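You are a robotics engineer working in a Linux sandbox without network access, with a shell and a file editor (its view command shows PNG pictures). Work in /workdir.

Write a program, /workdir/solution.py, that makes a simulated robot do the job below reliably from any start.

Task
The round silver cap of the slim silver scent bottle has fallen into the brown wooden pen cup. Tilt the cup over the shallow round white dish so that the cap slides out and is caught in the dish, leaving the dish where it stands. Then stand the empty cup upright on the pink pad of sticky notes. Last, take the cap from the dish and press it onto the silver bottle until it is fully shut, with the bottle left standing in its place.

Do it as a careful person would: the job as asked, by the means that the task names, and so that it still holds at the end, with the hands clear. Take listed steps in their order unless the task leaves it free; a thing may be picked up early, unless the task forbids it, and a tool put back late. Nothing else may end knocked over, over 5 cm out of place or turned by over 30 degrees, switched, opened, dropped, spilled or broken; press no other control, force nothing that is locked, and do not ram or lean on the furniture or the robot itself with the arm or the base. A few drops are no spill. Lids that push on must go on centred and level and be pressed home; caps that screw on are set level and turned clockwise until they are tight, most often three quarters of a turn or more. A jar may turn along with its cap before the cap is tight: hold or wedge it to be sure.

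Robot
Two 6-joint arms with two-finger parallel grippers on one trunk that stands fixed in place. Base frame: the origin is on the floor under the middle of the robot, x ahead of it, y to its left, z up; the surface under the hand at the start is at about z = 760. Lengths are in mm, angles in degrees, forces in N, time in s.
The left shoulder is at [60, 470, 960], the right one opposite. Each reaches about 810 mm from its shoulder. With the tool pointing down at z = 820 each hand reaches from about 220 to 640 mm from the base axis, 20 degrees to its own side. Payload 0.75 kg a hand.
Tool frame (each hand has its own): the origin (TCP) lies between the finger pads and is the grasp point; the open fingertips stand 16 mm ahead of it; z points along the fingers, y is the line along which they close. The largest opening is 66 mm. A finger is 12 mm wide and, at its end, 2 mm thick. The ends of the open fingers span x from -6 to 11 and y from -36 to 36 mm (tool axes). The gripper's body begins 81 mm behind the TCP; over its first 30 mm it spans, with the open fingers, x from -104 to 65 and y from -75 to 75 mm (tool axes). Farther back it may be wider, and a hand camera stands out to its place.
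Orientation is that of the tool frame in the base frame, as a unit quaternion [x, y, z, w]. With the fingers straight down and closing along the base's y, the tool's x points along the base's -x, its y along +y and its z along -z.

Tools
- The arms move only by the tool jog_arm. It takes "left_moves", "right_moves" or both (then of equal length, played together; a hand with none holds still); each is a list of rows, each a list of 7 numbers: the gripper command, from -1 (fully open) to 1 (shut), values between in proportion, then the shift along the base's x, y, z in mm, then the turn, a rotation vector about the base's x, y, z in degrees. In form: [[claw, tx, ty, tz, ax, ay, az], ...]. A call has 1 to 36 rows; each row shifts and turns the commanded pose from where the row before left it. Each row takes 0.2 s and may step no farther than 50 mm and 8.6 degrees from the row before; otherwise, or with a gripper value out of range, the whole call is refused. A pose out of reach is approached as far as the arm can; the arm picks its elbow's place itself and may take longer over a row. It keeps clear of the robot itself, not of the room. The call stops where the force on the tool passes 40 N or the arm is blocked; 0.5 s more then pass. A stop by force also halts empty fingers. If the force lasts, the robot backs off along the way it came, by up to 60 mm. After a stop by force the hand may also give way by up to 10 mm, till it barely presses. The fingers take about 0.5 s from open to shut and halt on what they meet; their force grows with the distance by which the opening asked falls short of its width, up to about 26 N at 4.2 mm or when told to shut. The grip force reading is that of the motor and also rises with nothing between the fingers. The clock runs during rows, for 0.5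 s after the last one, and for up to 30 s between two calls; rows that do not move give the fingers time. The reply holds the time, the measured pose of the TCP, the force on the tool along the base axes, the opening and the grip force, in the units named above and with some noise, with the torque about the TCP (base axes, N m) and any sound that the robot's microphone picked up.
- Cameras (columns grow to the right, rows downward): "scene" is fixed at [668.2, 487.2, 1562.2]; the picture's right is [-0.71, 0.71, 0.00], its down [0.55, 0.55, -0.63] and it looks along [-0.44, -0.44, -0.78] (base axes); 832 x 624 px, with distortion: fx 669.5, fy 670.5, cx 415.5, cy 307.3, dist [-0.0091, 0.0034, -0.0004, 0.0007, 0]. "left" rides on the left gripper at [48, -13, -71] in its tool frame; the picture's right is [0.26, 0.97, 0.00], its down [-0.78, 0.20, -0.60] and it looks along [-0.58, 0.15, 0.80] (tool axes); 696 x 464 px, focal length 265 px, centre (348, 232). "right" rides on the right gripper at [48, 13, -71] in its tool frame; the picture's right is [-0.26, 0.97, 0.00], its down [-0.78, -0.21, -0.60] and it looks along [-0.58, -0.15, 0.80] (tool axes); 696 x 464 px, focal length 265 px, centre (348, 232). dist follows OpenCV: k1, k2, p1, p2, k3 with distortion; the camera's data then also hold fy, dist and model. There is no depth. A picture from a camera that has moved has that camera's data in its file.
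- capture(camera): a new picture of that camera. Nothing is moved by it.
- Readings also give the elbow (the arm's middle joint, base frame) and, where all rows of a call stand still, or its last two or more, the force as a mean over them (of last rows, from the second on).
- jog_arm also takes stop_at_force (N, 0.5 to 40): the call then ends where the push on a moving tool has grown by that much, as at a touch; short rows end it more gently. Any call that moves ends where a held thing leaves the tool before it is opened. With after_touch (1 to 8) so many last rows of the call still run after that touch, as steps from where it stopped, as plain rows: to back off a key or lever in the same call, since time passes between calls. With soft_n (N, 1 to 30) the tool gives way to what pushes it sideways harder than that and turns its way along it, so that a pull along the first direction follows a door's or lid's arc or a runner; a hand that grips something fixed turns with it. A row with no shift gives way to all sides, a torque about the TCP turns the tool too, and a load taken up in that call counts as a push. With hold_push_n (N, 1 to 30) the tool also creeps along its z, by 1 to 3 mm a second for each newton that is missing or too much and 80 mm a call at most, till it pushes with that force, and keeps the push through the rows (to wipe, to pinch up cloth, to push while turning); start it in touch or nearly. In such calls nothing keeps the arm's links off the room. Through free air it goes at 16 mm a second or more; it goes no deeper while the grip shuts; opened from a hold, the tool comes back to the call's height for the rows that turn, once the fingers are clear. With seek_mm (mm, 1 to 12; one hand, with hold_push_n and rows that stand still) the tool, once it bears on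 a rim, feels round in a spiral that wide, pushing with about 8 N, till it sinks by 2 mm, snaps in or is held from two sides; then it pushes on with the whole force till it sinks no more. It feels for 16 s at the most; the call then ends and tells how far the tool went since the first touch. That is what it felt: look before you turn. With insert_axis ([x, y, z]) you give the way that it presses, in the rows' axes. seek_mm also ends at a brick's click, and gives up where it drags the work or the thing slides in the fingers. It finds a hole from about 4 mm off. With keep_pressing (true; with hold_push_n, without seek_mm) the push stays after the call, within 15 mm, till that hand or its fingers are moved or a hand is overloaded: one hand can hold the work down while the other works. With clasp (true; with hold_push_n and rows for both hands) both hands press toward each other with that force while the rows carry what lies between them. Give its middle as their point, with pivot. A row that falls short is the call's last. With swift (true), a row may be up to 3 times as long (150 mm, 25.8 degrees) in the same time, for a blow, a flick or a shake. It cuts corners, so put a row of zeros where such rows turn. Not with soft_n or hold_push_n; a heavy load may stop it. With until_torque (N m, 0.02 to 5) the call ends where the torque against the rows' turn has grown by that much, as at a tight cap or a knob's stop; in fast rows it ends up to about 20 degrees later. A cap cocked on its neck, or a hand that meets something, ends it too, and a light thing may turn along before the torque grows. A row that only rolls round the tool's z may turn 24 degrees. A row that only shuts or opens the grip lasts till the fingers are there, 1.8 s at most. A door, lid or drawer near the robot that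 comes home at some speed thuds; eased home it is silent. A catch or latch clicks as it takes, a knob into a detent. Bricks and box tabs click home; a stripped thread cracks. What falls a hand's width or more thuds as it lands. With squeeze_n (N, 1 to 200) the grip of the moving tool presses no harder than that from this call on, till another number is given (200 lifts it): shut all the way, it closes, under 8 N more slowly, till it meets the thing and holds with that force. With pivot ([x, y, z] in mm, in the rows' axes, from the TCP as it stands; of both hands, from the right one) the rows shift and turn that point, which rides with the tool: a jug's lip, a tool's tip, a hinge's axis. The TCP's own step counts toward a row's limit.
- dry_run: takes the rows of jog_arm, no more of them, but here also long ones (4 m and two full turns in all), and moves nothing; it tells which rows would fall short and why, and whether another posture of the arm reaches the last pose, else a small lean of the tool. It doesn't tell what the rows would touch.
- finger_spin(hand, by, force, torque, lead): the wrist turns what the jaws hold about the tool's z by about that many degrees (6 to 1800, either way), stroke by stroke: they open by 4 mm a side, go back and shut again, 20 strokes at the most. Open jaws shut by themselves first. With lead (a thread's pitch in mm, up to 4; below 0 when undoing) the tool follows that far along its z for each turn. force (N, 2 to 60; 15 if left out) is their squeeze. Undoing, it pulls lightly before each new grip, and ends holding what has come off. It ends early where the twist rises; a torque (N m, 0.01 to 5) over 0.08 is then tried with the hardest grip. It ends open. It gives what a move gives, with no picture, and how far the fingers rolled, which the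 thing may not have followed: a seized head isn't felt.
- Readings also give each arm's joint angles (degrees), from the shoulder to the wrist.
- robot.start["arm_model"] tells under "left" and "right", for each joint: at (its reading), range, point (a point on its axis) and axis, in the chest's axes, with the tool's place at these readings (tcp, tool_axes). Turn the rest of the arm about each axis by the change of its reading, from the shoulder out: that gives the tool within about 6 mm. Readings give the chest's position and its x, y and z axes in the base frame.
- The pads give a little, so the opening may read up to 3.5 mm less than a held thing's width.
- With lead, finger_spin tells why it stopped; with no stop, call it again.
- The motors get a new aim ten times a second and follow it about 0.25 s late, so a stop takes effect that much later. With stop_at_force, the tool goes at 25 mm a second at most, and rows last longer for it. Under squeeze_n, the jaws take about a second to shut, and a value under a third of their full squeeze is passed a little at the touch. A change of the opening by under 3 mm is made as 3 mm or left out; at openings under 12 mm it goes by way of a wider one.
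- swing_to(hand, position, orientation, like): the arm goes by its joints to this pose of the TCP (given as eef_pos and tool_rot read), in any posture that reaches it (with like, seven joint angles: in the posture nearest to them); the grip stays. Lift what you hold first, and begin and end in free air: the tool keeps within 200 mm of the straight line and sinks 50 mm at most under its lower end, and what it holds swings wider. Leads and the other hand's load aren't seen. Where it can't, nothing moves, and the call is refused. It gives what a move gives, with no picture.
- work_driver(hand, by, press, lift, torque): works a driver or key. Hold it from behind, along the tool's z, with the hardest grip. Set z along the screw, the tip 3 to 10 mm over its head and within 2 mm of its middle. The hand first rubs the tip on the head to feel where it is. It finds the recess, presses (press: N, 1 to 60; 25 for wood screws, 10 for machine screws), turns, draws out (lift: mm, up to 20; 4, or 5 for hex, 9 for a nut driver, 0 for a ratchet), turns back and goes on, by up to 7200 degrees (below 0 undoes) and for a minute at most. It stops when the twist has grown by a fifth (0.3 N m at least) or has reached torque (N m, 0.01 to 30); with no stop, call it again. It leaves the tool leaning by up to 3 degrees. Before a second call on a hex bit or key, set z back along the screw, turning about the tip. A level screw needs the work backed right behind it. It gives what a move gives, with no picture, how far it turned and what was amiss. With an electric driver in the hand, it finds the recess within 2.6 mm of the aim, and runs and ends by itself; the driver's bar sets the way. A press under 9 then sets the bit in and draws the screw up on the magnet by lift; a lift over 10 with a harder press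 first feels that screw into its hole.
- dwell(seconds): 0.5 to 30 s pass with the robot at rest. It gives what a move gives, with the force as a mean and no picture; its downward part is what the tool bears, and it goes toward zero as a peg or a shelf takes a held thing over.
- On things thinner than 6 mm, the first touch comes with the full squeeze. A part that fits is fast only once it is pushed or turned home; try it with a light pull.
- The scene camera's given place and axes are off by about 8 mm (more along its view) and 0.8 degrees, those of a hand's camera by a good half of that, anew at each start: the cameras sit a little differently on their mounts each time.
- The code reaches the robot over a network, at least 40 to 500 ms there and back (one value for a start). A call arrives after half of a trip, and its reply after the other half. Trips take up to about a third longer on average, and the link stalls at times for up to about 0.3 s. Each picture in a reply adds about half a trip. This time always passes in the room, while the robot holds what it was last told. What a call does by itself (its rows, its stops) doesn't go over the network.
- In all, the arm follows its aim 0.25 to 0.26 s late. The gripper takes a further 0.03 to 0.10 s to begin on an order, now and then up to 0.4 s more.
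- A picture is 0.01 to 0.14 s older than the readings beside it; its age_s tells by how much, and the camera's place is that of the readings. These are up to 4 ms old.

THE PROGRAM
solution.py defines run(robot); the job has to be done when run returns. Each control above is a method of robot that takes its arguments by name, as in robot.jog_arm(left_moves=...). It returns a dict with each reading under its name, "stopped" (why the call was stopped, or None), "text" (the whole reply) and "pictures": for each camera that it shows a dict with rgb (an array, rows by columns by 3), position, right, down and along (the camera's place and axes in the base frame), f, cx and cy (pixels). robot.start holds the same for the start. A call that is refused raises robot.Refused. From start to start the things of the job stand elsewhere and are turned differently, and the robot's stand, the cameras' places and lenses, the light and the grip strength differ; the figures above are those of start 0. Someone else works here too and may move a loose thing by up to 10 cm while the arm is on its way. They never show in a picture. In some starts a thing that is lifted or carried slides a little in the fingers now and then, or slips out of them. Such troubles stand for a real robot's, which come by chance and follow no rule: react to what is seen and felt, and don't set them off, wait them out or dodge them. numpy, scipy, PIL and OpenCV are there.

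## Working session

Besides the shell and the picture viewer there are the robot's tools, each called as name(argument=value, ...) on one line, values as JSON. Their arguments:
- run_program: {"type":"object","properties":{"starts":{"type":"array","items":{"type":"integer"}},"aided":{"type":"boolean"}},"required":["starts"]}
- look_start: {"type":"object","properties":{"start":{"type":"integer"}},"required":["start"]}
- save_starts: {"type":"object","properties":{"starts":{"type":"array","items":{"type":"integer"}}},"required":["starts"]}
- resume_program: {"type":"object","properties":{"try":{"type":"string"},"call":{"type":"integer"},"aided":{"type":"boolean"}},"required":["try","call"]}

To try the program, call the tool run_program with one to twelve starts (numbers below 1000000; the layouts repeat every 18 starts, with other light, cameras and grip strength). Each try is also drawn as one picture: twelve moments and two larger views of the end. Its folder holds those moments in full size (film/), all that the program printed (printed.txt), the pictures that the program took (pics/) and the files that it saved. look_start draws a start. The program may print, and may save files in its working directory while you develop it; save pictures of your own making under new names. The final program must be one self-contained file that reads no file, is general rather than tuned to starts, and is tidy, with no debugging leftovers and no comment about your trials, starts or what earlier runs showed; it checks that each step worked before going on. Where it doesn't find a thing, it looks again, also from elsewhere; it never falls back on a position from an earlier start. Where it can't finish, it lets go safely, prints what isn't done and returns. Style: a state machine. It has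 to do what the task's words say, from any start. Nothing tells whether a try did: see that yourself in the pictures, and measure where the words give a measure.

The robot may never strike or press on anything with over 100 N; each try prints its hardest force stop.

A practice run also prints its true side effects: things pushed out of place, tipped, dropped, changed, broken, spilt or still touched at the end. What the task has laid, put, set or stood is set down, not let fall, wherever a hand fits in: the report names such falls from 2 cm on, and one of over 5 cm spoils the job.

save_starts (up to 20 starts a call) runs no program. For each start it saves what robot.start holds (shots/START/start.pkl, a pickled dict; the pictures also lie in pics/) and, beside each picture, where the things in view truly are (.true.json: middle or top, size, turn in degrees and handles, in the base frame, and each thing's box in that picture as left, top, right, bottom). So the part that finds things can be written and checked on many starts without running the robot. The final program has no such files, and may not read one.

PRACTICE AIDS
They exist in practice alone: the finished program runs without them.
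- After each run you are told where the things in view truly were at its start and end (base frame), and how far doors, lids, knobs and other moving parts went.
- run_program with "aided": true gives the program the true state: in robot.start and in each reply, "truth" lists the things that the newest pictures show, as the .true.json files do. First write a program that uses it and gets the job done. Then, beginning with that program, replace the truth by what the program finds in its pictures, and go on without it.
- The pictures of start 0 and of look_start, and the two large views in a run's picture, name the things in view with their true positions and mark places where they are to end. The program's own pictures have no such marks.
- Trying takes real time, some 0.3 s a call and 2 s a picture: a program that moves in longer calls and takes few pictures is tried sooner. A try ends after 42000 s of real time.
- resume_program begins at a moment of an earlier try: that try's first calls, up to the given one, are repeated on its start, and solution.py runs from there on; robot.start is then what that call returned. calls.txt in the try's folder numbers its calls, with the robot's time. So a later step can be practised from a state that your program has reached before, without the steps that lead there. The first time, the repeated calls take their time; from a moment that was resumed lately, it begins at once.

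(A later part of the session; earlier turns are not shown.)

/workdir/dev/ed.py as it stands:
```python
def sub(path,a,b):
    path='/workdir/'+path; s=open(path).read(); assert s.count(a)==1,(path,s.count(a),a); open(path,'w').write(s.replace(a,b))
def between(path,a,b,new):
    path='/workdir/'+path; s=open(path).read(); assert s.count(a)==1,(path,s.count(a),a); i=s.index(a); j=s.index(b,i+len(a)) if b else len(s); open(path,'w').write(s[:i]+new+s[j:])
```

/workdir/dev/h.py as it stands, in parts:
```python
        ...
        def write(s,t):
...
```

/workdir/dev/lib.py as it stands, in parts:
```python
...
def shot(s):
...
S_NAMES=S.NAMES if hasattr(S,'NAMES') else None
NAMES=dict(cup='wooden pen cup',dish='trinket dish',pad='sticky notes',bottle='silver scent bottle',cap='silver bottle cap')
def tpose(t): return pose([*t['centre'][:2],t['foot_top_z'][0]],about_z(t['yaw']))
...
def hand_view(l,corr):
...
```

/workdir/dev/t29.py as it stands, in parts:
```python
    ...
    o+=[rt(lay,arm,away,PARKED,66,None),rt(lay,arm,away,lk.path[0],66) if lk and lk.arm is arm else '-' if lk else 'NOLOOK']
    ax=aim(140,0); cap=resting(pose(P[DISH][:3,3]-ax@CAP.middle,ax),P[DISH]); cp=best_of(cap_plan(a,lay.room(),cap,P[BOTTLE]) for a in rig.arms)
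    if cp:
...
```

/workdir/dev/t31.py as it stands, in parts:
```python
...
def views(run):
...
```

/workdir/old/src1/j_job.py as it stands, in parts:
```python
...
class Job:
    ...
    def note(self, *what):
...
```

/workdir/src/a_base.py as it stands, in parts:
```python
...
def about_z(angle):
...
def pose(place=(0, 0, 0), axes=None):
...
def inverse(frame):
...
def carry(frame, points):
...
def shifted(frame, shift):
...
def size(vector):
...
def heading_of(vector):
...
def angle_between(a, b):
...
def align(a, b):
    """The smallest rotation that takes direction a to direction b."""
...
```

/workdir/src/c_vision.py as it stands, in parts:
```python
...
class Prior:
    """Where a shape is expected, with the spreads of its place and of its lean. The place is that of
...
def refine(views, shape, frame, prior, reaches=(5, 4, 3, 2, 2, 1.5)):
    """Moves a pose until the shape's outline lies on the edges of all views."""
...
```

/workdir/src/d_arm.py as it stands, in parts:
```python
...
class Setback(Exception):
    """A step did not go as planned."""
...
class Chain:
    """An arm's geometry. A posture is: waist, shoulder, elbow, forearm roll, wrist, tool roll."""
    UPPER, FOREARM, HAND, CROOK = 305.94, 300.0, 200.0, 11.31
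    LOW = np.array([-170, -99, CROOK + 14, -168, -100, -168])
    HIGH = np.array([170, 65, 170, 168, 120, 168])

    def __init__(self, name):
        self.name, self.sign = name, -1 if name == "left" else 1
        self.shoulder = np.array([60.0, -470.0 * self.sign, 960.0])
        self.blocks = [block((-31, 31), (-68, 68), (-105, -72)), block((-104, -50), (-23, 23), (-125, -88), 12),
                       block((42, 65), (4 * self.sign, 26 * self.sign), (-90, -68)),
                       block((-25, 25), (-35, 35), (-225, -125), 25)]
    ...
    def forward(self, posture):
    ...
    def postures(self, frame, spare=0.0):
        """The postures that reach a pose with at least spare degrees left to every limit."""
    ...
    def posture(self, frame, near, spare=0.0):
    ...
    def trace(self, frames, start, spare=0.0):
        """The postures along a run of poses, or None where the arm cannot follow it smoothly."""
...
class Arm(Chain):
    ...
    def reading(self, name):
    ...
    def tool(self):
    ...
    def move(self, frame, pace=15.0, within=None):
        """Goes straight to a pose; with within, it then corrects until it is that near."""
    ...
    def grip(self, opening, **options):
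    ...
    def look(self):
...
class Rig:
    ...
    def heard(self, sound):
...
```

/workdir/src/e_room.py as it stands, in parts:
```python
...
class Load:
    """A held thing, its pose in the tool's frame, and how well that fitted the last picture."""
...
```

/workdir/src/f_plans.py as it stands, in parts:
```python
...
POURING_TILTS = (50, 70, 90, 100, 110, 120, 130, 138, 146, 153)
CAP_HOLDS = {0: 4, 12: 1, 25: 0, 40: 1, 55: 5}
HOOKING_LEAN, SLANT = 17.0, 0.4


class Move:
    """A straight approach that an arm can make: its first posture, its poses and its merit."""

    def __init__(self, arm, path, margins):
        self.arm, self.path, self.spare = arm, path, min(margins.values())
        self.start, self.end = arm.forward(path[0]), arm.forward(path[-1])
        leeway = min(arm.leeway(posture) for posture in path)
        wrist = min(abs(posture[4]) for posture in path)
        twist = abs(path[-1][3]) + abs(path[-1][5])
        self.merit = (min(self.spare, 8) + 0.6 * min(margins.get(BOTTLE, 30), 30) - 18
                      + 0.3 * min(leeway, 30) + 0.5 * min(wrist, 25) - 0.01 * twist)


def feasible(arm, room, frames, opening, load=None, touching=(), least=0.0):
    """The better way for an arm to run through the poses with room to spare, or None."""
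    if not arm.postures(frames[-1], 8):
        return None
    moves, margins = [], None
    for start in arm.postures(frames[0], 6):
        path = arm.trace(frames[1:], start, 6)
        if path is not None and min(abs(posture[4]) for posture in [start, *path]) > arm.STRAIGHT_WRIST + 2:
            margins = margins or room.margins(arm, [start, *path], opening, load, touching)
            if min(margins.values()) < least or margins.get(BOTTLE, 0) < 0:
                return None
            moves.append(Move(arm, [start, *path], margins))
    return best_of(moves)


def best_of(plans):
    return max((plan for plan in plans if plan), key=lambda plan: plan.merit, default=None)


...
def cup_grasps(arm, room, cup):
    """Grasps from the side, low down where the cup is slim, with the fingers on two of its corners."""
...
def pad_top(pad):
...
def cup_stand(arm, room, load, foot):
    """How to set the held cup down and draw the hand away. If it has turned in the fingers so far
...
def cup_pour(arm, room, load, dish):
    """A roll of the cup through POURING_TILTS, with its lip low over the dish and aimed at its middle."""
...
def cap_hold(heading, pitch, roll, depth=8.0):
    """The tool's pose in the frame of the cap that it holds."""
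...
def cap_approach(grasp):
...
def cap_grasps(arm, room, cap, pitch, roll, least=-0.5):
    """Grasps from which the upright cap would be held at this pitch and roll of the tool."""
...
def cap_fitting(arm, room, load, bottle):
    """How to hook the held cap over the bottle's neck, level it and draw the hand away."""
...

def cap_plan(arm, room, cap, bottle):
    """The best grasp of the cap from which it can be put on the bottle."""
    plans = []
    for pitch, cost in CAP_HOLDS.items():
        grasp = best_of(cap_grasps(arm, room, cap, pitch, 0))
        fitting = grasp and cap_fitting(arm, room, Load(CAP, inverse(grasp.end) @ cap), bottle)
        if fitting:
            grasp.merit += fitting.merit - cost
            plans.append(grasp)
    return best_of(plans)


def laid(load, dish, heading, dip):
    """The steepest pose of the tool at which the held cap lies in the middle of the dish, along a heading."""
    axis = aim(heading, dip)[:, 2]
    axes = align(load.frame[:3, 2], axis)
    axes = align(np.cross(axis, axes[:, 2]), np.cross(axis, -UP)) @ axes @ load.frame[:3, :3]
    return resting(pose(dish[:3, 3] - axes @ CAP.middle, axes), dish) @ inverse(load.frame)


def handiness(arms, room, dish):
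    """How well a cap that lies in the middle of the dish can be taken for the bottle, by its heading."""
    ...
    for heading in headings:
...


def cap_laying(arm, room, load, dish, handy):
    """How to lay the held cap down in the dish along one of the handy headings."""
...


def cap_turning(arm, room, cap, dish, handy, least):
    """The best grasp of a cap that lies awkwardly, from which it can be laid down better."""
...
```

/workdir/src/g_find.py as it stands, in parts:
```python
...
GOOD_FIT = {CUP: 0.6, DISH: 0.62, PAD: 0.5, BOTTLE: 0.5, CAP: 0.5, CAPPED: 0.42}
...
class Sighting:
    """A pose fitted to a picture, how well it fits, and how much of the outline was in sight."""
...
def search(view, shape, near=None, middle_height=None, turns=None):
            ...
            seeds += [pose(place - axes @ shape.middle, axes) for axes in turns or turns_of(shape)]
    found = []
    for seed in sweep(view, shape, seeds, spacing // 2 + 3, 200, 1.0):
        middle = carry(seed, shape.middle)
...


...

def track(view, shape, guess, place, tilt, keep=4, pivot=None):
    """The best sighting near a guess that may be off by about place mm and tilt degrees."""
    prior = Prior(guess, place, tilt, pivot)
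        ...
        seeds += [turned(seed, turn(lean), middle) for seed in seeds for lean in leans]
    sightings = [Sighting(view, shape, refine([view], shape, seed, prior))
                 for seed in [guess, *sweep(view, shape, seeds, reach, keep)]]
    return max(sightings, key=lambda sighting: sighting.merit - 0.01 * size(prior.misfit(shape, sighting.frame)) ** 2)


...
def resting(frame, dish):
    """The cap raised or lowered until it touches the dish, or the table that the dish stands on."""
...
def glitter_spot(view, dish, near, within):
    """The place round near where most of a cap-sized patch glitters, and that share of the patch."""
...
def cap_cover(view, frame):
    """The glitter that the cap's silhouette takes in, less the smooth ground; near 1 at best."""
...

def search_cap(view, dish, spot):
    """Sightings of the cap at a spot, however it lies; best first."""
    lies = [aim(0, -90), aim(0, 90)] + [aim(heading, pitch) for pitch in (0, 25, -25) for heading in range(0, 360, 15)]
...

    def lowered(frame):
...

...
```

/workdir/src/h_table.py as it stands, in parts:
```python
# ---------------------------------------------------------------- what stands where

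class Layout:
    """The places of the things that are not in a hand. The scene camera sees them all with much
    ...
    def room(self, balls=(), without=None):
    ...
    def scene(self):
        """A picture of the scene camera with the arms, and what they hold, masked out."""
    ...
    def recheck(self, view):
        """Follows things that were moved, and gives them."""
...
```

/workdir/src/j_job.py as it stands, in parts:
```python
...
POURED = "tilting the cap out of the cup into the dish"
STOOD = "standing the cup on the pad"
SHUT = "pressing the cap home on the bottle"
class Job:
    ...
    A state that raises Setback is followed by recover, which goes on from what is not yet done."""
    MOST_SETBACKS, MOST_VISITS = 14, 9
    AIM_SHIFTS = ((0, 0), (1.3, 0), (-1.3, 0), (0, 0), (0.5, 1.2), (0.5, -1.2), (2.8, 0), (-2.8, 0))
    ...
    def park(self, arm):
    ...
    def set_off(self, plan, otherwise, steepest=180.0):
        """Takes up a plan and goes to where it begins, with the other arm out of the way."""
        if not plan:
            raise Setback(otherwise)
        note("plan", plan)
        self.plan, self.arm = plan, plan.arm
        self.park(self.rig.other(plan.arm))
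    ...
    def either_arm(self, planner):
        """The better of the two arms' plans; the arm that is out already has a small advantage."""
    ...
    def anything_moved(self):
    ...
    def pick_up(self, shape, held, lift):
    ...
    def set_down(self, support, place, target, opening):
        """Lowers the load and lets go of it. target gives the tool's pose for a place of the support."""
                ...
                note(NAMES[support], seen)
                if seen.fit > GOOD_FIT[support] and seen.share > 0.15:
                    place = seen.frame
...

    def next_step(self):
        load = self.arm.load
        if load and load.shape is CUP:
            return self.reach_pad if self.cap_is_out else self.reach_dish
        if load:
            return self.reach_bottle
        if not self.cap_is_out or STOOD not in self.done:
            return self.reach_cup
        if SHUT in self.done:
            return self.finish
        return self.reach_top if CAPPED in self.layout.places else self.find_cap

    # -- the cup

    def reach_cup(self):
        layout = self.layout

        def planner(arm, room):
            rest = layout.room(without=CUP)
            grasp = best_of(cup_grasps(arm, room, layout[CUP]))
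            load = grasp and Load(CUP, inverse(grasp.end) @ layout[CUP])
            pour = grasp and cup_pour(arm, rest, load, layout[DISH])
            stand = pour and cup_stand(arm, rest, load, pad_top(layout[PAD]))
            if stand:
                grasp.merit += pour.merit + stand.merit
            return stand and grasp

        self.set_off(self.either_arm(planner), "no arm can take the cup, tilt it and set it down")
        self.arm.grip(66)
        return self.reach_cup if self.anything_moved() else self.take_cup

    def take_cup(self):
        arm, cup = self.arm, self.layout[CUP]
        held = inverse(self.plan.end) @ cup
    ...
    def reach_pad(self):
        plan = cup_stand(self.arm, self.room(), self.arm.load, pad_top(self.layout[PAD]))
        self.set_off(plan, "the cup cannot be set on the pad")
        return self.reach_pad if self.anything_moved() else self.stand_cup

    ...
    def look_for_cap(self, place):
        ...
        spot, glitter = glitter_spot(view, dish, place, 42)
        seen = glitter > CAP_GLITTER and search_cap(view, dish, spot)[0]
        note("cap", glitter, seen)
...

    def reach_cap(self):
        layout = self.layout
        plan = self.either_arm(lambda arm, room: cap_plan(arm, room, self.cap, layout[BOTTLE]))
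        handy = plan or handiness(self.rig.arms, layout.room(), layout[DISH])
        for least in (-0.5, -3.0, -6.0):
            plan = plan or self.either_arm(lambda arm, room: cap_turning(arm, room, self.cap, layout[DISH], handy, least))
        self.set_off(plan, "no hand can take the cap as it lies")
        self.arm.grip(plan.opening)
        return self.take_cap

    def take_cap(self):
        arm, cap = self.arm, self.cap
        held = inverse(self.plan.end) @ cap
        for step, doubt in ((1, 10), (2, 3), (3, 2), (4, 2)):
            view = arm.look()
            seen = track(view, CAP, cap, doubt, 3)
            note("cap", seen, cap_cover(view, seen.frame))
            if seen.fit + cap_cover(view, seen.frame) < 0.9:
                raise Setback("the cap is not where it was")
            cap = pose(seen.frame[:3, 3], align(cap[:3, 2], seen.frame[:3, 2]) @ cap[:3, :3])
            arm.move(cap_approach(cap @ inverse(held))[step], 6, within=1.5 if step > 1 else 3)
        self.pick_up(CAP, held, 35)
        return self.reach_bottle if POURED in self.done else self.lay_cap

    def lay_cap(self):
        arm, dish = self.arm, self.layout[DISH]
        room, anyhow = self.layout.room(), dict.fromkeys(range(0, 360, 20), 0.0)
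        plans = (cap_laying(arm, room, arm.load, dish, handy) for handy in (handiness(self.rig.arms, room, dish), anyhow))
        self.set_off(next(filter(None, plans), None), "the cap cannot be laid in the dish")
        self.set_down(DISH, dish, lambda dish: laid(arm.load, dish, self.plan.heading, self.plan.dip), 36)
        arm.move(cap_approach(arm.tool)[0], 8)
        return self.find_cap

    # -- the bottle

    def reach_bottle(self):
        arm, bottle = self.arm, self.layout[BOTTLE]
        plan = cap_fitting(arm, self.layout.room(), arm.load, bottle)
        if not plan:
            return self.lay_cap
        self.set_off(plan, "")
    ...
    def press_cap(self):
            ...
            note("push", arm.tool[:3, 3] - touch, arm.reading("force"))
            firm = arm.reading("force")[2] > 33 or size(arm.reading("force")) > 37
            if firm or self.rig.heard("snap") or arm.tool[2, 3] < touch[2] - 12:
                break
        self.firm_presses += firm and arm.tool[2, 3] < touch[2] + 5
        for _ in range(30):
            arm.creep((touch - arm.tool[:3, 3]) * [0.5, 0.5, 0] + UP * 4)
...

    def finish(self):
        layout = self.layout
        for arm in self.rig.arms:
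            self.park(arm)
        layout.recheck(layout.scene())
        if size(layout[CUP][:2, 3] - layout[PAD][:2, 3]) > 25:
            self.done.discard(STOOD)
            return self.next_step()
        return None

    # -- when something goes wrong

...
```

```bash
cd /workdir; cp -r src old/src3; cd dev; python3 - <<'E'
from ed import *
sub('src/d_arm.py','LOW = np.array([-170, -99, CROOK + 14, -168, -100, -168])','LOW = np.array([-170, -99, 44, -168, -100, -168])')
sub('src/d_arm.py','''    """An arm's geometry. A posture is: waist, shoulder, elbow, forearm roll, wrist, tool roll."""''','''    """An arm's geometry. A posture is: waist, shoulder, elbow, forearm roll, wrist, tool roll.
    The elbow stays well bent, because near full stretch its friction reads as a large force."""''')
between('src/f_plans.py','class Move:','def best_of','''class Move:
    """A straight approach that an arm can make: its postures, its first and last pose, and its merit."""

    def __init__(self, arm, path, spare, berth):
        self.arm, self.path, self.spare = arm, path, spare
        self.start, self.end = arm.forward(path[0]), arm.forward(path[-1])
        leeway = min(arm.leeway(posture) for posture in path)
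        wrist = min(abs(posture[4]) for posture in path)
        twist = abs(path[-1][3]) + abs(path[-1][5])
        self.merit = (min(spare, 8) + 0.6 * min(berth, 30) - 18
                      + 0.3 * min(leeway, 30) + 0.5 * min(wrist, 25) - 0.01 * twist)


def feasible(arm, room, frames, opening, load=None, touching=(), least=0.0):
    """The better way for an arm to run through the poses with room to spare, or None.
    Things that topple get a wider berth."""
    if not arm.postures(frames[-1], 8):
        return None
    moves, margins = [], None
    for start in arm.postures(frames[0], 6):
        path = arm.trace(frames[1:], start, 6)
        if path is not None and min(abs(posture[4]) for posture in [start, *path]) > arm.STRAIGHT_WRIST + 2:
            margins = margins or room.margins(arm, [start, *path], opening, load, touching)
            berth = min(margins.get(shape, 30) if shape not in touching else 30 for shape in (CUP, BOTTLE, CAPPED))
            if min(margins.values()) < least or berth < BERTH:
                return None
            moves.append(Move(arm, [start, *path], min(margins.values()), berth))
    return best_of(moves)


''')
sub('src/f_plans.py','HOOKING_LEAN, SLANT = 17.0, 0.4','HOOKING_LEAN, SLANT = 17.0, 0.4\nBERTH = 10.0')
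sub('src/f_plans.py','CAP_HOLDS = {0: 4, 12: 1, 25: 0, 40: 1, 55: 5}','CAP_HOLDS = {0: 4, 12: 1, 25: 0, 37: 1, 47: 3, 55: 6}')
E
python3 t29.py; python3 - <<'E'
from lib import *
for s in range(18):
    d,T=shot(s); print(s,*[f"{k} {np.array(T[NAMES[k]]['centre'][:2]).astype(int)}" for k in('cup','dish','pad','bottle')])
E
```

```text
0 l 30:26cu b 181 23:36ta b 33 lip [38, 72] 40:47cl 44:28cu 53:28cu l 41:37bo b 60 28:53ar 26:75bo 78 1.7
1 l 33:28ta b 320 37:48ta b 143 lip [38, 72] 49:38cl 46:33cu 53:34cu l 28:35bo b 63 28:38cl 26:72bo 86 1.7
2 l 35:25cu b 240 22:47ta b 107 lip [38, 72] 18:52cl 28:38cu 33:32cu NOCAP 25:70bo 86 1.0
3 l 35:24cu b 273 20:35di b 37 lip [38, 72] 26:47di 38:21cu - r 48:50bo b 51 33:48cl 26:70bo 86 1.2
4 l 29:28cu b 201 18:57di b 100 lip [38, 72] 29:45di 32:34cu - r 38:56bo b 57 33:74cl 25:71bo 70 1.6
5 l 40:38cu b 127 29:63di b 59 lip [51, 72] 29:37di 32:27cu - r 30:48di b 57 33:54cl 26:71bo 78 1.5
6 l 42:28cu b 298 49:59cl b 35 lip [38, 72] 31:36cl 41:27cu 41:27cu l 31:45bo b 60 32:47cl 24:70bo 86 1.8
7 l 34:27ta b 337 39:42de b 143 lip [38, 72] 46:48ta 41:42cu 58:34cu l 29:37bo b 63 25:43cl 25:73bo 62 1.7
8 l 29:31cu b 224 43:39di b 55 lip [38, 72] 24:48ta 35:25cu 44:25cu l 24:37bo b 63 24:90bo 25:74bo 70 1.4
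9 l 43:29cu b 257 30:34ta b 53 lip [38, 72] 31:38pa 33:36cl - r 40:53cl b 57 29:70cl 26:71bo 78 1.8
10 l 42:18de b 192 31:55ta b 41 lip [38, 72] 28:43di 42:27cu 36:27cu l 36:35cl b 48 30:72cl 26:72bo 54 1.6
11 r 35:29de b 180 10:36pa b 34 lip [38, 72] 14:40pa 32:34cu 26:34cu r 34:39bo b 57 34:75cu 21:70bo 86 1.6
12 l 33:26cu b 256 26:50di b 38 lip [38, 72] 24:48cl 36:25cu 48:25cu r 46:44cl b 51 33:39cl 25:71bo 78 1.5
13 l 44:32cu b 178 47:54cl b 71 lip [38, 72] 36:50ta 34:40cu 48:28cu l 25:36bo b 60 26:41cl 26:73bo 62 1.7
14 l 42:32cu b 194 34:44cl b 69 lip [38, 72] 30:46di 48:24de 40:15de l 19:41bo b 51 25:48bo 26:71bo 86 1.6
15 l 37:26cu b 185 36:39cl b 48 lip [77, 72] 44:40cl 34:46cl 51:28cu l 31:37bo b 63 32:54cl 26:71bo 86 1.5
16 l 42:27cu b 285 31:37cl b 120 lip [38, 72] 47:46cl 49:34cu 56:39cu l 24:54di b 57 36:46cl 25:70bo 86 1.7
17 l 40:28cu b 226 41:49cl b 32 lip [85, 72] 38:36cl 34:26cu 48:26cu NOCAP 26:70bo 86 1.3
0 cup [451 201] dish [405  81] pad [421 358] bottle [357 -24]
1 cup [376 305] dish [344 154] pad [368 562] bottle [363 -66]
2 cup [422 152] dish [495  41] pad [561 240] bottle [ 429 -139]
3 cup [423 146] dish [466  -8] pad [443 295] bottle [ 471 -178]
4 cup [456  66] dish [384 -84] pad [361 178] bottle [ 524 -176]
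5 cup [479  24] dish [ 406 -117] pad [458 144] bottle [ 514 -184]
6 cup [398 193] dish [425  26] pad [454 423] bottle [ 404 -135]
7 cup [330 295] dish [375 143] pad [361 501] bottle [456 -53]
8 cup [608 241] dish [498  70] pad [496 363] bottle [436 -60]
9 cup [355 146] dish [361 -25] pad [424 334] bottle [ 476 -137]
10 cup [403 294] dish [530 246] pad [445 408] bottle [510  53]
11 cup [415  67] dish [ 431 -117] pad [544  11] bottle [ 429 -221]
12 cup [433 176] dish [447  10] pad [460 312] bottle [ 464 -138]
13 cup [418 260] dish [347  86] pad [411 409] bottle [457 -38]
14 cup [487 248] dish [471  95] pad [380 324] bottle [ 424 -116]
15 cup [443 166] dish [468   6] pad [396 339] bottle [404 -95]
16 cup [341 176] dish [355  47] pad [302 380] bottle [ 420 -135]
17 cup [397 133] dish [472  -9] pad [457 238] bottle [ 420 -122]
```

```bash
cd /workdir/dev; cat > t34.py <<'E'
from lib import *
class R: start=shot(0)[0]
rig=Rig(R); rng=np.random.default_rng(int(sys.argv[1]) if len(sys.argv)>1 else 0)
for s in range(18):
    d,T=shot(s); P={CUP:tpose(T[NAMES['cup']]),DISH:tpose(T[NAMES['dish']]),PAD:tpose(T[NAMES['pad']]),BOTTLE:tpose(T[NAMES['bottle']])}
    pre=''
    if len(sys.argv)>1:
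        k=[DISH,BOTTLE][rng.integers(2)]
        while True:
            f=shifted(P[k],about_z(rng.uniform(0,360))[:,0]*rng.uniform(50,100))
            if all(size(f[:2,3]-g[:2,3])>o.radius+k.radius+15 for o,g in P.items() if o is not k) and 300<f[0,3]<560: break
        P[k]=f; pre=f"{S_NAMES[k]} {f[:2,3].round()}"
    lay=Layout(rig); lay.places=dict(P); lay.places[CUP]=pad_top(P[PAD]); room=lay.room()
    fits={(a,p):cap_fitting(a,room,Load(CAP,inverse(cap_hold(0,p,0))),P[BOTTLE]) for a in rig.arms for p in CAP_HOLDS}
    row=''; anyg=''
    for h in range(0,360,15):
        ax=aim(h,0); cap=resting(pose(P[DISH][:3,3]-ax@CAP.middle,ax),P[DISH]); best=None
        for (a,p),f in fits.items():
            g=f and best_of(cap_grasps(a,room,cap,p,0))
            if g and (not best or g.merit+f.merit-CAP_HOLDS[p]>best[0]): best=(g.merit+f.merit-CAP_HOLDS[p],a,p)
        row+='.' if not best else ('abcdef' if best[1].name=='left' else 'UVWXYZ')[list(CAP_HOLDS).index(best[2])]
    print(f'{s:2}',''.join('y' if f else '.' for f in fits.values()),row,pre)
E
python3 t34.py; python3 t34.py 1
```

```text
 0 yyyyyyyyyyyy ..aabcccccccbaaa..aaaa.. 
 1 yyyyy.yyyyyy aabbcccbccbbbbbcbbbbbbba 
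 2 yy....yyyyyy .aaabbbb...bbXXXaaa..... 
 3 ......yyyyyy .......UUUUWWWWWWVUUVU.. 
 4 ......yyyyyy UUUUUUUUVVVWWWWWWWWWVUUU 
 5 ......yyyyyy UUUUUUUUVVVWWWWWWWUUUU.. 
 6 yy....yyyyyy aaabbbbbbUbbWWWWaaaWVUUU 
 7 yyyy..yyyyyy bbbbbbbbbccbbbbbbbbbbbbb 
 8 yyyy..yyyyyy ...abbcccccccbbaa....... 
 9 ......yyyyyy UUUUUUUUUVVVWWWWWWVVUUUU 
10 yyyyy.yy.... ...aaaaaaacccccccbbaaa.. 
11 ......yyyyyy VUUUUUVVVVWXXWUUUU..UUUU 
12 ......yyyyyy .......UUUUWWWWW.V.U..U. 
13 yyyy..yyyyyy bbbbcccccccbbbbbbbbaaaab 
14 yy....yyyyyy ...aabbbbabbbbbbaaaaa... 
15 yyy...yyyyyy ...aabccccccbaaa........ 
16 yy....yyyyyy bbbbbbbbUUbbWWWWbWVVaaaa 
17 yy....yyyyyy ...aa..UU..XWWaa........ 
 0 yyyyyyyyyyyy ...abbcccccaaaa...aa.... dish [459.  63.]
 1 yyy...yyyyyy bbbbbbbbcbbbbbbbbbbbbbbb bottle [425. -87.]
 2 ......yyyyyy .............XXXXX...... bottle [ 462. -201.]
 3 ......yyyyyy UUU..UUUUVWWWWWWXVVUUUVU dish [417. -24.]
 4 ......yyyyyy UVUUUUVVVVVWWWWWWUVU..UU bottle [ 459. -192.]
 5 ......yyyyyy UUUUUUUVVVVWWWWWWWWWUUUV bottle [ 530. -247.]
 6 yy....yyyyyy ...abbbbbabbbbbbbaaaa... dish [472.  78.]
 7 yyyy..yyyyyy bbbbbbbbbccbbbbbbbbbbbbb dish [393. 203.]
 8 yyyy..yyyyyy ..aabbbbccccccbbbbaaaaa. dish [484. 143.]
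 9 ......yyyyyy UUUUUUUUUVVWWWWWWWWVVVVV bottle [ 464. -213.]
10 yyyyyyyyyy.. ...aaaaaaacccccbbbbaaa.. bottle [454.  47.]
11 ......yyyyyy VVUUVVVVVVVWWWWWUUV..VUU dish [ 380. -104.]
12 ......yyyyyy ..........X............. dish [495. -54.]
13 yyyyyyyyyy.. aaaabdcccccbbbbccaaaaaa. bottle [451.  54.]
14 yyyy..yyyyyy ...aabccccccccbbaaaaa... bottle [ 337. -122.]
15 y.....yyyyyy ...aaaa.UUUWXWWXWWWWUU.. bottle [ 368. -177.]
16 ......yyyyyy UU.....UUUVVWWWWWWWWWVVU bottle [ 439. -191.]
17 yy....yyyyyy ........................ dish [553.  36.]
```

```bash
cd /workdir/dev; cat > t35.py <<'E'
from t31 import *
for run in sys.argv[1:]:
    prev=None
    for l,m in views(run):
        first=l['tag']!=prev; prev=l['tag']
        if not(l['tag'] in('find_cap','search_table') or (l['tag']=='take_cap' and first)): continue
        T={t['name']:t for t in l['truth'] or []}; c=T.get(NAMES['cap']); d=T.get(NAMES['dish'])
        if not c or not d: continue
        v=hand_view(l,m); sd=track(v,DISH,pose([*d['centre'][:2],TABLE]),10,2); dish=pose(sd.frame[:3,3],align(UP,sd.frame[:3,2]))
        near=np.array(c['centre'])-[*d['centre'][:2],TABLE]+dish[:3,3]
        spot,g=glitter_spot(v,dish,near,20); F=search_cap(v,dish,spot); b=F[0]
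        o=next((f for f in F if angle_between(f.frame[:3,2],b.frame[:3,2])>35),None); ray=carry(b.frame,CAP.middle)-v.eye
        ht=lambda s:f"h{heading_of(s.frame[:3,2]):.0f} t{angle_between(s.frame[:3,2],UP):.0f}"
        print(run,l['call'],l['tag'][:4],l['cam'][0],f"g{g:.2f} el{angle_between(ray,UP)-90:.0f} ax{angle_between(ray,b.frame[:3,2]):.0f} | {b.fit:.2f} {b.merit:.2f} {ht(b)} e{size((carry(b.frame,CAP.middle)-near)[:2]):.0f} |",o and f"{o.fit:.2f} {o.merit:.2f} {ht(o)}",f"| t{c['tilt']} y{c['yaw']:.0f}")
E
python3 t35.py 36_2 36_6 36_8 36_0 35_2 35_6 35_10 33_2 2>&1 | tail -70
```

```text
36_2 68 find l g0.92 el46 ax90 | 0.53 1.48 h-125 t89 e2 | 0.39 1.32 h-91 t114 | t90 y-32
36_2 73 take r g0.76 el21 ax163 | 0.52 0.91 h-136 t61 e28 | 0.51 0.81 h52 t110 | t90 y-32
36_2 79 find r g0.89 el36 ax145 | 0.68 1.35 h-123 t89 e1 | 0.66 1.25 h57 t116 | t90 y-32
36_2 82 take r g0.88 el26 ax155 | 0.72 1.38 h-121 t89 e4 | 0.55 1.28 h58 t90 | t90 y-32
36_2 116 find r g0.88 el42 ax138 | 0.54 1.31 h-125 t89 e1 | 0.31 1.22 h73 t72 | t90 y149
36_2 119 take r g0.88 el24 ax142 | 0.64 1.34 h-123 t90 e5 | 0.45 1.15 h55 t96 | t90 y149
36_2 130 find r g0.90 el36 ax143 | 0.55 1.31 h-124 t90 e2 | 0.49 1.28 h48 t92 | t90 y149
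36_2 135 take l g0.90 el76 ax101 | 0.58 1.58 h-122 t91 e2 | 0.26 1.31 h50 t116 | t90 y149
36_2 178 find l g0.91 el44 ax46 | 0.84 1.33 h55 t178 e2 | 0.46 1.14 h-32 t113 | t180 y155
36_2 182 take r g0.82 el72 ax18 | 1.05 1.47 h-38 t179 e1 | 0.69 1.06 h37 t1 | t180 y155
36_2 219 find r g0.91 el43 ax50 | 0.63 1.44 h77 t92 e1 | 0.50 1.18 h46 t117 | t90 y-11
36_2 224 take l g0.92 el77 ax101 | 0.49 1.55 h79 t91 e1 | 0.38 1.38 h-88 t112 | t90 y-11
36_6 60 find l g0.92 el52 ax69 | 0.77 1.70 h-89 t89 e1 | 0.40 1.30 h-123 t60 | t90 y-1
36_6 63 take l g0.82 el68 ax76 | 0.73 1.59 h-90 t89 e0 | 0.51 1.33 h-106 t54 | t90 y-1
36_8 64 find l g0.92 el40 ax68 | 0.68 1.68 h18 t88 e2 | 0.44 1.42 h57 t61 | t90 y112
36_8 67 take l g0.91 el71 ax72 | 0.58 1.62 h18 t89 e1 | 0.32 1.33 h-162 t90 | t90 y112
36_0 64 find l g0.93 el63 ax98 | 0.53 1.55 h58 t90 e3 | 0.32 1.30 h32 t114 | t90 y-33
36_0 67 take l g0.92 el82 ax96 | 0.54 1.61 h56 t90 e2 | 0.40 1.43 h-125 t117 | t90 y-33
35_2 73 find l g0.93 el43 ax52 | 0.96 1.86 h11 t112 e2 | 0.44 1.30 h-100 t123 | t112 y-133
35_2 76 take l g0.87 el48 ax27 | 1.04 1.83 h10 t111 e1 | 0.59 1.36 h-167 t87 | t112 y-133
35_2 103 find l g0.94 el42 ax42 | 0.69 1.51 h-46 t91 e3 | 0.46 1.24 h135 t95 | t90 y-135
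35_2 106 take l g0.93 el49 ax49 | 0.89 1.69 h-46 t90 e2 | 0.56 1.27 h-64 t3 | t90 y-135
35_2 148 find l g0.94 el42 ax41 | 0.69 1.54 h-45 t91 e3 | 0.49 1.28 h137 t93 | t90 y-134
35_2 151 take l g0.93 el49 ax50 | 0.99 1.78 h-45 t90 e2 | 0.68 1.38 h-67 t3 | t90 y-134
35_2 190 find l g0.93 el42 ax41 | 0.65 1.47 h-44 t91 e2 | 0.49 1.27 h-24 t175 | t90 y-134
35_2 193 take l g0.91 el48 ax49 | 0.96 1.69 h-45 t90 e3 | 0.67 1.31 h-83 t4 | t90 y-134
35_2 218 find l g0.93 el42 ax41 | 0.69 1.49 h-45 t91 e2 | 0.43 1.21 h32 t174 | t90 y-134
35_2 221 take l g0.92 el49 ax49 | 0.95 1.71 h-45 t90 e2 | 0.61 1.28 h-60 t4 | t90 y-134
35_2 248 find l g0.94 el41 ax40 | 0.66 1.46 h-45 t92 e2 | 0.40 1.19 h-4 t172 | t90 y-134
35_2 251 take l g0.93 el50 ax50 | 0.97 1.78 h-45 t90 e2 | 0.63 1.35 h-44 t3 | t90 y-134
35_2 281 find l g0.93 el42 ax42 | 0.69 1.49 h-45 t91 e2 | 0.51 1.28 h-7 t175 | t90 y-134
35_2 284 take l g0.93 el49 ax49 | 0.93 1.69 h-45 t90 e1 | 0.67 1.33 h-39 t3 | t90 y-134
35_2 313 find l g0.94 el42 ax42 | 0.70 1.53 h-45 t91 e3 | 0.52 1.27 h165 t4 | t90 y-134
35_2 316 take l g0.93 el49 ax50 | 0.97 1.77 h-45 t90 e2 | 0.69 1.38 h-56 t3 | t90 y-134
35_2 347 find l g0.94 el41 ax40 | 0.68 1.50 h-45 t91 e0 | 0.48 1.22 h153 t4 | t90 y-134
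35_2 350 take l g0.93 el49 ax49 | 0.98 1.77 h-44 t90 e1 | 0.67 1.37 h-64 t4 | t90 y-134
35_6 65 find l g0.94 el52 ax93 | 0.61 1.58 h-132 t87 e3 | 0.44 1.40 h-103 t113 | t90 y138
35_6 68 take l g0.89 el75 ax85 | 0.69 1.62 h-131 t88 e1 | 0.38 1.21 h-145 t125 | t90 y138
35_6 235 find l g0.00 el24 ax114 | 0.00 0.00 h0 t0 e23 | 0.00 0.00 h0 t180 | t180 y-159
35_6 239 sear r g0.87 el54 ax38 | 0.86 1.38 h169 t178 e5 | 0.60 1.18 h-124 t4 | t180 y-159
35_6 242 take r g0.94 el42 ax49 | 0.87 1.65 h93 t177 e4 | 0.37 1.23 h-42 t113 | t180 y-159
35_6 254 find r g0.31 el31 ax159 | 0.21 0.10 h178 t65 e10 | 0.15 0.09 h-0 t95 | t180 y-159
35_6 258 sear r g0.87 el55 ax38 | 0.81 1.35 h175 t177 e8 | 0.57 1.17 h-75 t5 | t180 y-159
35_6 261 take r g0.94 el43 ax48 | 0.85 1.60 h94 t177 e4 | 0.34 1.21 h0 t113 | t180 y-159
35_6 273 find r g0.36 el34 ax37 | 0.16 0.18 h-4 t93 e13 | 0.21 0.10 h154 t113 | t180 y-159
35_6 277 sear r g0.85 el54 ax38 | 0.77 1.29 h177 t177 e8 | 0.54 1.12 h-86 t4 | t180 y-159
35_6 280 take r g0.87 el65 ax158 | 0.51 1.02 h-55 t4 e8 | 0.40 0.97 h106 t177 | t180 y-159
35_6 306 find r g0.89 el44 ax43 | 0.72 1.31 h56 t91 e1 | 0.34 1.08 h-97 t117 | t90 y-28
35_6 310 take l g0.83 el85 ax89 | 0.54 1.42 h63 t92 e2 | 0.66 1.14 h15 t0 | t90 y-28
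35_10 62 find l g0.93 el54 ax90 | 0.50 1.42 h-112 t98 e3 | 0.38 1.24 h-135 t68 | t99 y166
35_10 65 take l g0.91 el86 ax117 | 0.47 1.41 h-117 t62 e2 | 0.40 1.38 h-107 t115 | t99 y166
33_2 67 find l g0.94 el41 ax78 | 0.62 1.65 h34 t89 e1 | 0.44 1.44 h63 t66 | t90 y125
33_2 70 take l g0.93 el76 ax86 | 0.42 1.49 h35 t88 e1 | 0.32 1.33 h17 t120 | t90 y125
```

```bash
cd /workdir/dev; python3 - <<'E'
from ed import *
sub('src/f_plans.py','''        twist = abs(path[-1][3]) + abs(path[-1][5])
        self.merit = (min(spare, 8) + 0.6 * min(berth, 30) - 18
                      + 0.3 * min(leeway, 30) + 0.5 * min(wrist, 25) - 0.01 * twist)''','''        stretch = max(0.0, *(66 - posture[2] for posture in path))
        twist = abs(path[-1][3]) + abs(path[-1][5])
        self.merit = (min(spare, 8) + 0.6 * min(berth, 30) - 18
                      + 0.3 * min(leeway, 30) + 0.5 * min(wrist, 25) - 0.3 * stretch - 0.01 * twist)''')
between('src/f_plans.py','def cap_plan(','def laid(','''def cap_holds(arm, room, bottle):
    """The pitches at which an arm could hold the cap and put it on the bottle, with their merits."""
    fittings = {pitch: cap_fitting(arm, room, Load(CAP, inverse(cap_hold(0, pitch, 0))), bottle) for pitch in CAP_HOLDS}
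    return {pitch: fitting.merit - CAP_HOLDS[pitch] for pitch, fitting in fittings.items() if fitting}


def cap_plan(arm, room, cap, holds):
    """The best grasp of the cap in one of the holds."""
    plans = []
    for pitch, merit in holds.items():
        grasp = best_of(cap_grasps(arm, room, cap, pitch, 0))
        if grasp:
            grasp.merit += merit
            plans.append(grasp)
    return best_of(plans)


''')
between('src/f_plans.py','def handiness(','def cap_laying(','''def handiness(arms, room, dish, bottle):
    """How well a cap that lies in the middle of the dish can be taken to the bottle, by its heading."""
    holds = {arm: cap_holds(arm, room, bottle) for arm in arms}
    headings, merits = range(0, 360, 15), []
    for heading in headings:
        axes = aim(heading, 0)
        cap = resting(pose(dish[:3, 3] - axes @ CAP.middle, axes), dish)
        plan = best_of(cap_plan(arm, room, cap, holds[arm]) for arm in arms)
        merits.append(plan.merit if plan else -60)
    smooth = (np.roll(merits, 1) + merits + np.roll(merits, -1)) / 3
    return {heading: merit for heading, merit, own in zip(headings, smooth, merits) if own > -60}


''')
sub('src/g_find.py','def track(view, shape, guess, place, tilt, keep=4, pivot=None):\n    """The best sighting near a guess that may be off by about place mm and tilt degrees."""','def track(view, shape, guess, place, tilt, keep=4, pivot=None, kind=Sighting):\n    """The best sighting near a guess that may be off by about place mm and tilt degrees."""')
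sub('src/g_find.py','''    sightings = [Sighting(view, shape, refine([view], shape, seed, prior))
''','''    sightings = [kind(view, shape, refine([view], shape, seed, prior))
''')
sub('src/g_find.py','''def search_cap(view, dish, spot):''','''class GlitteringSighting(Sighting):
    """A sighting of the cap against smooth ground, where the glitter counts as well as the edges."""

    def __init__(self, view, shape, frame):
        super().__init__(view, shape, frame)
        self.merit += cap_cover(view, frame)


def search_cap(view, dish, spot):''')
between('src/g_find.py','''    found = []
    for seed in [*seeds, *map(reversed_cap''','''# ---------------------------------------------------------------- what stands''','''    seeds = [lowered(seed) for seed in [*seeds, *map(reversed_cap, seeds[:6])]]
    found = [GlitteringSighting(view, CAP, refine([view], CAP, seed, Prior(seed, [6, 6, 3], 12))) for seed in seeds]
    return max(found, key=lambda sighting: sighting.merit, default=None)


''') if False else None
s=open('/workdir/src/g_find.py').read(); i=s.index('    found = []\n    for seed in [*seeds, *map(reversed_cap')
s=s[:i]+'''    seeds = [lowered(seed) for seed in [*seeds, *map(reversed_cap, seeds[:6])]]
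    found = [GlitteringSighting(view, CAP, refine([view], CAP, seed, Prior(seed, [6, 6, 3], 12))) for seed in seeds]
    return max(found, key=lambda sighting: sighting.merit, default=None)


'''
s=s.replace('"""Sightings of the cap at a spot, however it lies; best first."""','"""The best sighting of the cap at a spot, however it lies."""')
open('/workdir/src/g_find.py','w').write(s)
J='src/j_job.py'
sub(J,'search_cap(view, dish, spot)[0]','search_cap(view, dish, spot)')
between(J,'    def reach_cap(self):','    # -- the bottle','''    def reach_cap(self):
        layout = self.layout
        plan = self.either_arm(lambda arm, room: cap_plan(arm, room, self.cap, cap_holds(arm, room, layout[BOTTLE])))
        handy = plan or handiness(self.rig.arms, layout.room(), layout[DISH], layout[BOTTLE])
        for least in (-0.5, -3.0, -6.0):
            plan = plan or self.either_arm(lambda arm, room: cap_turning(arm, room, self.cap, layout[DISH], handy, least))
        self.set_off(plan, "no hand can take the cap as it lies")
        self.arm.grip(plan.opening)
        return self.take_cap

    def take_cap(self):
        arm, cap = self.arm, self.cap
        held = inverse(self.plan.end) @ cap
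        for step, doubt in ((1, 10), (2, 3), (3, 2), (4, 2)):
            view = arm.look()
            seen = track(view, CAP, cap, doubt, 3, keep=8, kind=GlitteringSighting)
            note("cap", seen, seen.merit)
            if step == 1 and self.lies_otherwise(view, seen):
                return self.reach_cap
            if seen.merit < 0.8:
                raise Setback("the cap is not where it was")
            cap = pose(seen.frame[:3, 3], align(cap[:3, 2], seen.frame[:3, 2]) @ cap[:3, :3])
            arm.move(cap_approach(cap @ inverse(held))[step], 6, within=1.5 if step > 1 else 3)
        self.pick_up(CAP, held, 35)
        return self.next_step() if POURED in self.done else self.lay_cap

    def lies_otherwise(self, view, seen):
        """Checks from a second side which way the cap points, and corrects that if need be."""
        middle = carry(seen.frame, CAP.middle)
        shift = middle - carry(self.cap, CAP.middle)
        other = search_cap(view, shifted(self.layout[DISH], shift), middle)
        note("other", other, other and other.merit)
        if not other or other.merit < seen.merit + 0.15 or angle_between(other.frame[:3, 2], seen.frame[:3, 2]) < 30:
            return False
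        self.cap = resting(shifted(other.frame, -shift), self.layout[DISH])
        return True

    def lay_cap(self):
        arm, room, dish = self.arm, self.layout.room(), self.layout[DISH]
        handy = handiness(self.rig.arms, room, dish, self.layout[BOTTLE]) if BOTTLE in self.layout.places else {}
        plan = cap_laying(arm, room, arm.load, dish, handy)
        self.set_off(plan or cap_laying(arm, room, arm.load, dish, dict.fromkeys(range(0, 360, 20), 0.0)),
                     "the cap cannot be laid in the dish")
        self.set_down(DISH, dish, lambda dish: laid(arm.load, dish, self.plan.heading, self.plan.dip), 36)
        arm.move(cap_approach(arm.tool)[0], 8)
        return self.next_step()

''')
between(J,'    def next_step(self):','    # -- the cup','''    def next_step(self):
        load, places = self.arm.load, self.layout.places
        if CUP in places and PAD in places and (places[CUP][2, 2] < 0.9 or size((places[CUP] - places[PAD])[:2, 3]) > 25):
            self.done.discard(STOOD)
        if load and load.shape is CUP:
            return self.reach_pad if self.cap_is_out else self.reach_dish
        if load:
            return self.reach_bottle if STOOD in self.done else self.lay_cap
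        if not self.cap_is_out or STOOD not in self.done:
            return self.reach_cup
        if SHUT in self.done:
            return self.finish
        return self.reach_top if CAPPED in places else self.find_cap

''')
between(J,'    def reach_cup(self):','    def take_cup','''    def reach_cup(self):
        """Prefers an arm that can both pour and stand the cup; else the arms share the work."""
        layout = self.layout

        def planner(arm, room):
            grasp, rest = best_of(cup_grasps(arm, room, layout[CUP])), layout.room(without=CUP)
            if not grasp:
                return None
            load = Load(CUP, inverse(grasp.end) @ layout[CUP])
            moves = [] if self.cap_is_out else [cup_pour(arm, rest, load, layout[DISH])]
            moves.append(cup_stand(arm, rest, load, pad_top(layout[PAD])))
            grasp.merit += sum(move.merit if move else -100 for move in moves)
            return moves[0] and grasp

        self.set_off(self.either_arm(planner), "no arm can take the cup where it has to go")
        self.arm.grip(66)
        return self.reach_cup if self.anything_moved() else self.take_cup

''')
sub(J,'''        self.set_off(plan, "the cup cannot be set on the pad")
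''','''        if not plan:
            return self.put_cup_back
        self.set_off(plan, "")
''')
sub(J,'''                if seen.fit > GOOD_FIT[support] and seen.share > 0.15:''','''                if seen.fit > GOOD_FIT[support] and seen.share > (0.15 if rise == 20 else 0.5):''')
between(J,'    def finish(self):','    # -- when something','''    def finish(self):
        for arm in self.rig.arms:
            self.park(arm)
        self.layout.recheck(self.layout.scene())
        state = self.next_step()
        return None if state == self.finish else state

''')
sub(J,'''            firm = arm.reading("force")[2] > 33 or size(arm.reading("force")) > 37
            if firm or self.rig.heard("snap") or arm.tool[2, 3] < touch[2] - 12:
                break
        self.firm_presses += firm and arm.tool[2, 3] < touch[2] + 5
''','''            force = arm.reading("force")
            if force[2] > 33 or size(force) > 37 or self.rig.heard("snap") or arm.tool[2, 3] < touch[2] - 12:
                break
        self.firm_presses += force[2] > 28 and arm.tool[2, 3] < touch[2] + 5
''')
sub(J,'MOST_SETBACKS, MOST_VISITS = 14, 9','MOST_SETBACKS, MOST_VISITS = 14, 12')
sub('dev/t29.py','cap_plan(a,lay.room(),cap,P[BOTTLE])','cap_plan(a,lay.room(),cap,cap_holds(a,lay.room(),P[BOTTLE]))')
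E
python3 t29.py | cut -c1-150 | awk '{print $1,$2,$(NF-2),$(NF-1)}' | tr '\n' ';'; grep -n "push" ../runs/036_start{6,8,0}/dbg.txt | cut -c22-140 | awk 'NR%3==0' | tail -30
```

```text
0 l 26:75bo 78;1 l 26:72bo 86;2 l 25:70bo 86;3 l 26:70bo 86;4 l 25:71bo 70;5 l 26:71bo 78;6 l 24:70bo 86;7 l 25:73bo 62;8 l 25:74bo 70;9 l 26:71bo 78;10 l 26:72bo 54;11 r 21:70bo 86;12 l 25:71bo 78;13 l 26:73bo 62;14 l 26:71bo 86;15 l 26:71bo 86;16 l 25:70bo 86;17 l 26:70bo 86;g.txt:88:133 push [ 1.2 -0.   2. ] [4.4, 4.0, 8.7] | [  0.   0. 108.] t0 b0
g.txt:91:137 push [-0.1  0.8  4. ] [3.8, 4.6, 5.2] | [  0.   0. 108.] t0 b0
g.txt:94:141 push [0.5 0.7 0.8] [6.2, 6.0, 8.1] | [  0.   1. 108.] t0 b0
g.txt:97:144 push [0.5 0.6 0.3] [11.7, 13.3, 16.1] | [  1.   1. 107.] t0 b0
g.txt:92:139 push [-0.1  0.1  3.6] [3.8, -5.3, 5.6] | [  0.   0. 108.] t0 b0
g.txt:95:143 push [ 0.5 -1.   1.1] [4.0, -7.6, 8.3] | [  0.  -1. 108.] t0 b0
g.txt:98:146 push [ 0.6 -0.6  0.6] [11.0, -16.2, 15.9] | [  0.  -1. 107.] t0 b0
g.txt:101:150 push [ 0.8 -0.7  0.6] [9.8, -13.7, 18.1] | [  1.  -1. 107.] t0 b0
g.txt:105:154 push [-1.2 -0.8 -0.6] [8.0, -13.4, 20.3] | [ -1.  -1. 106.] t3 b0
```

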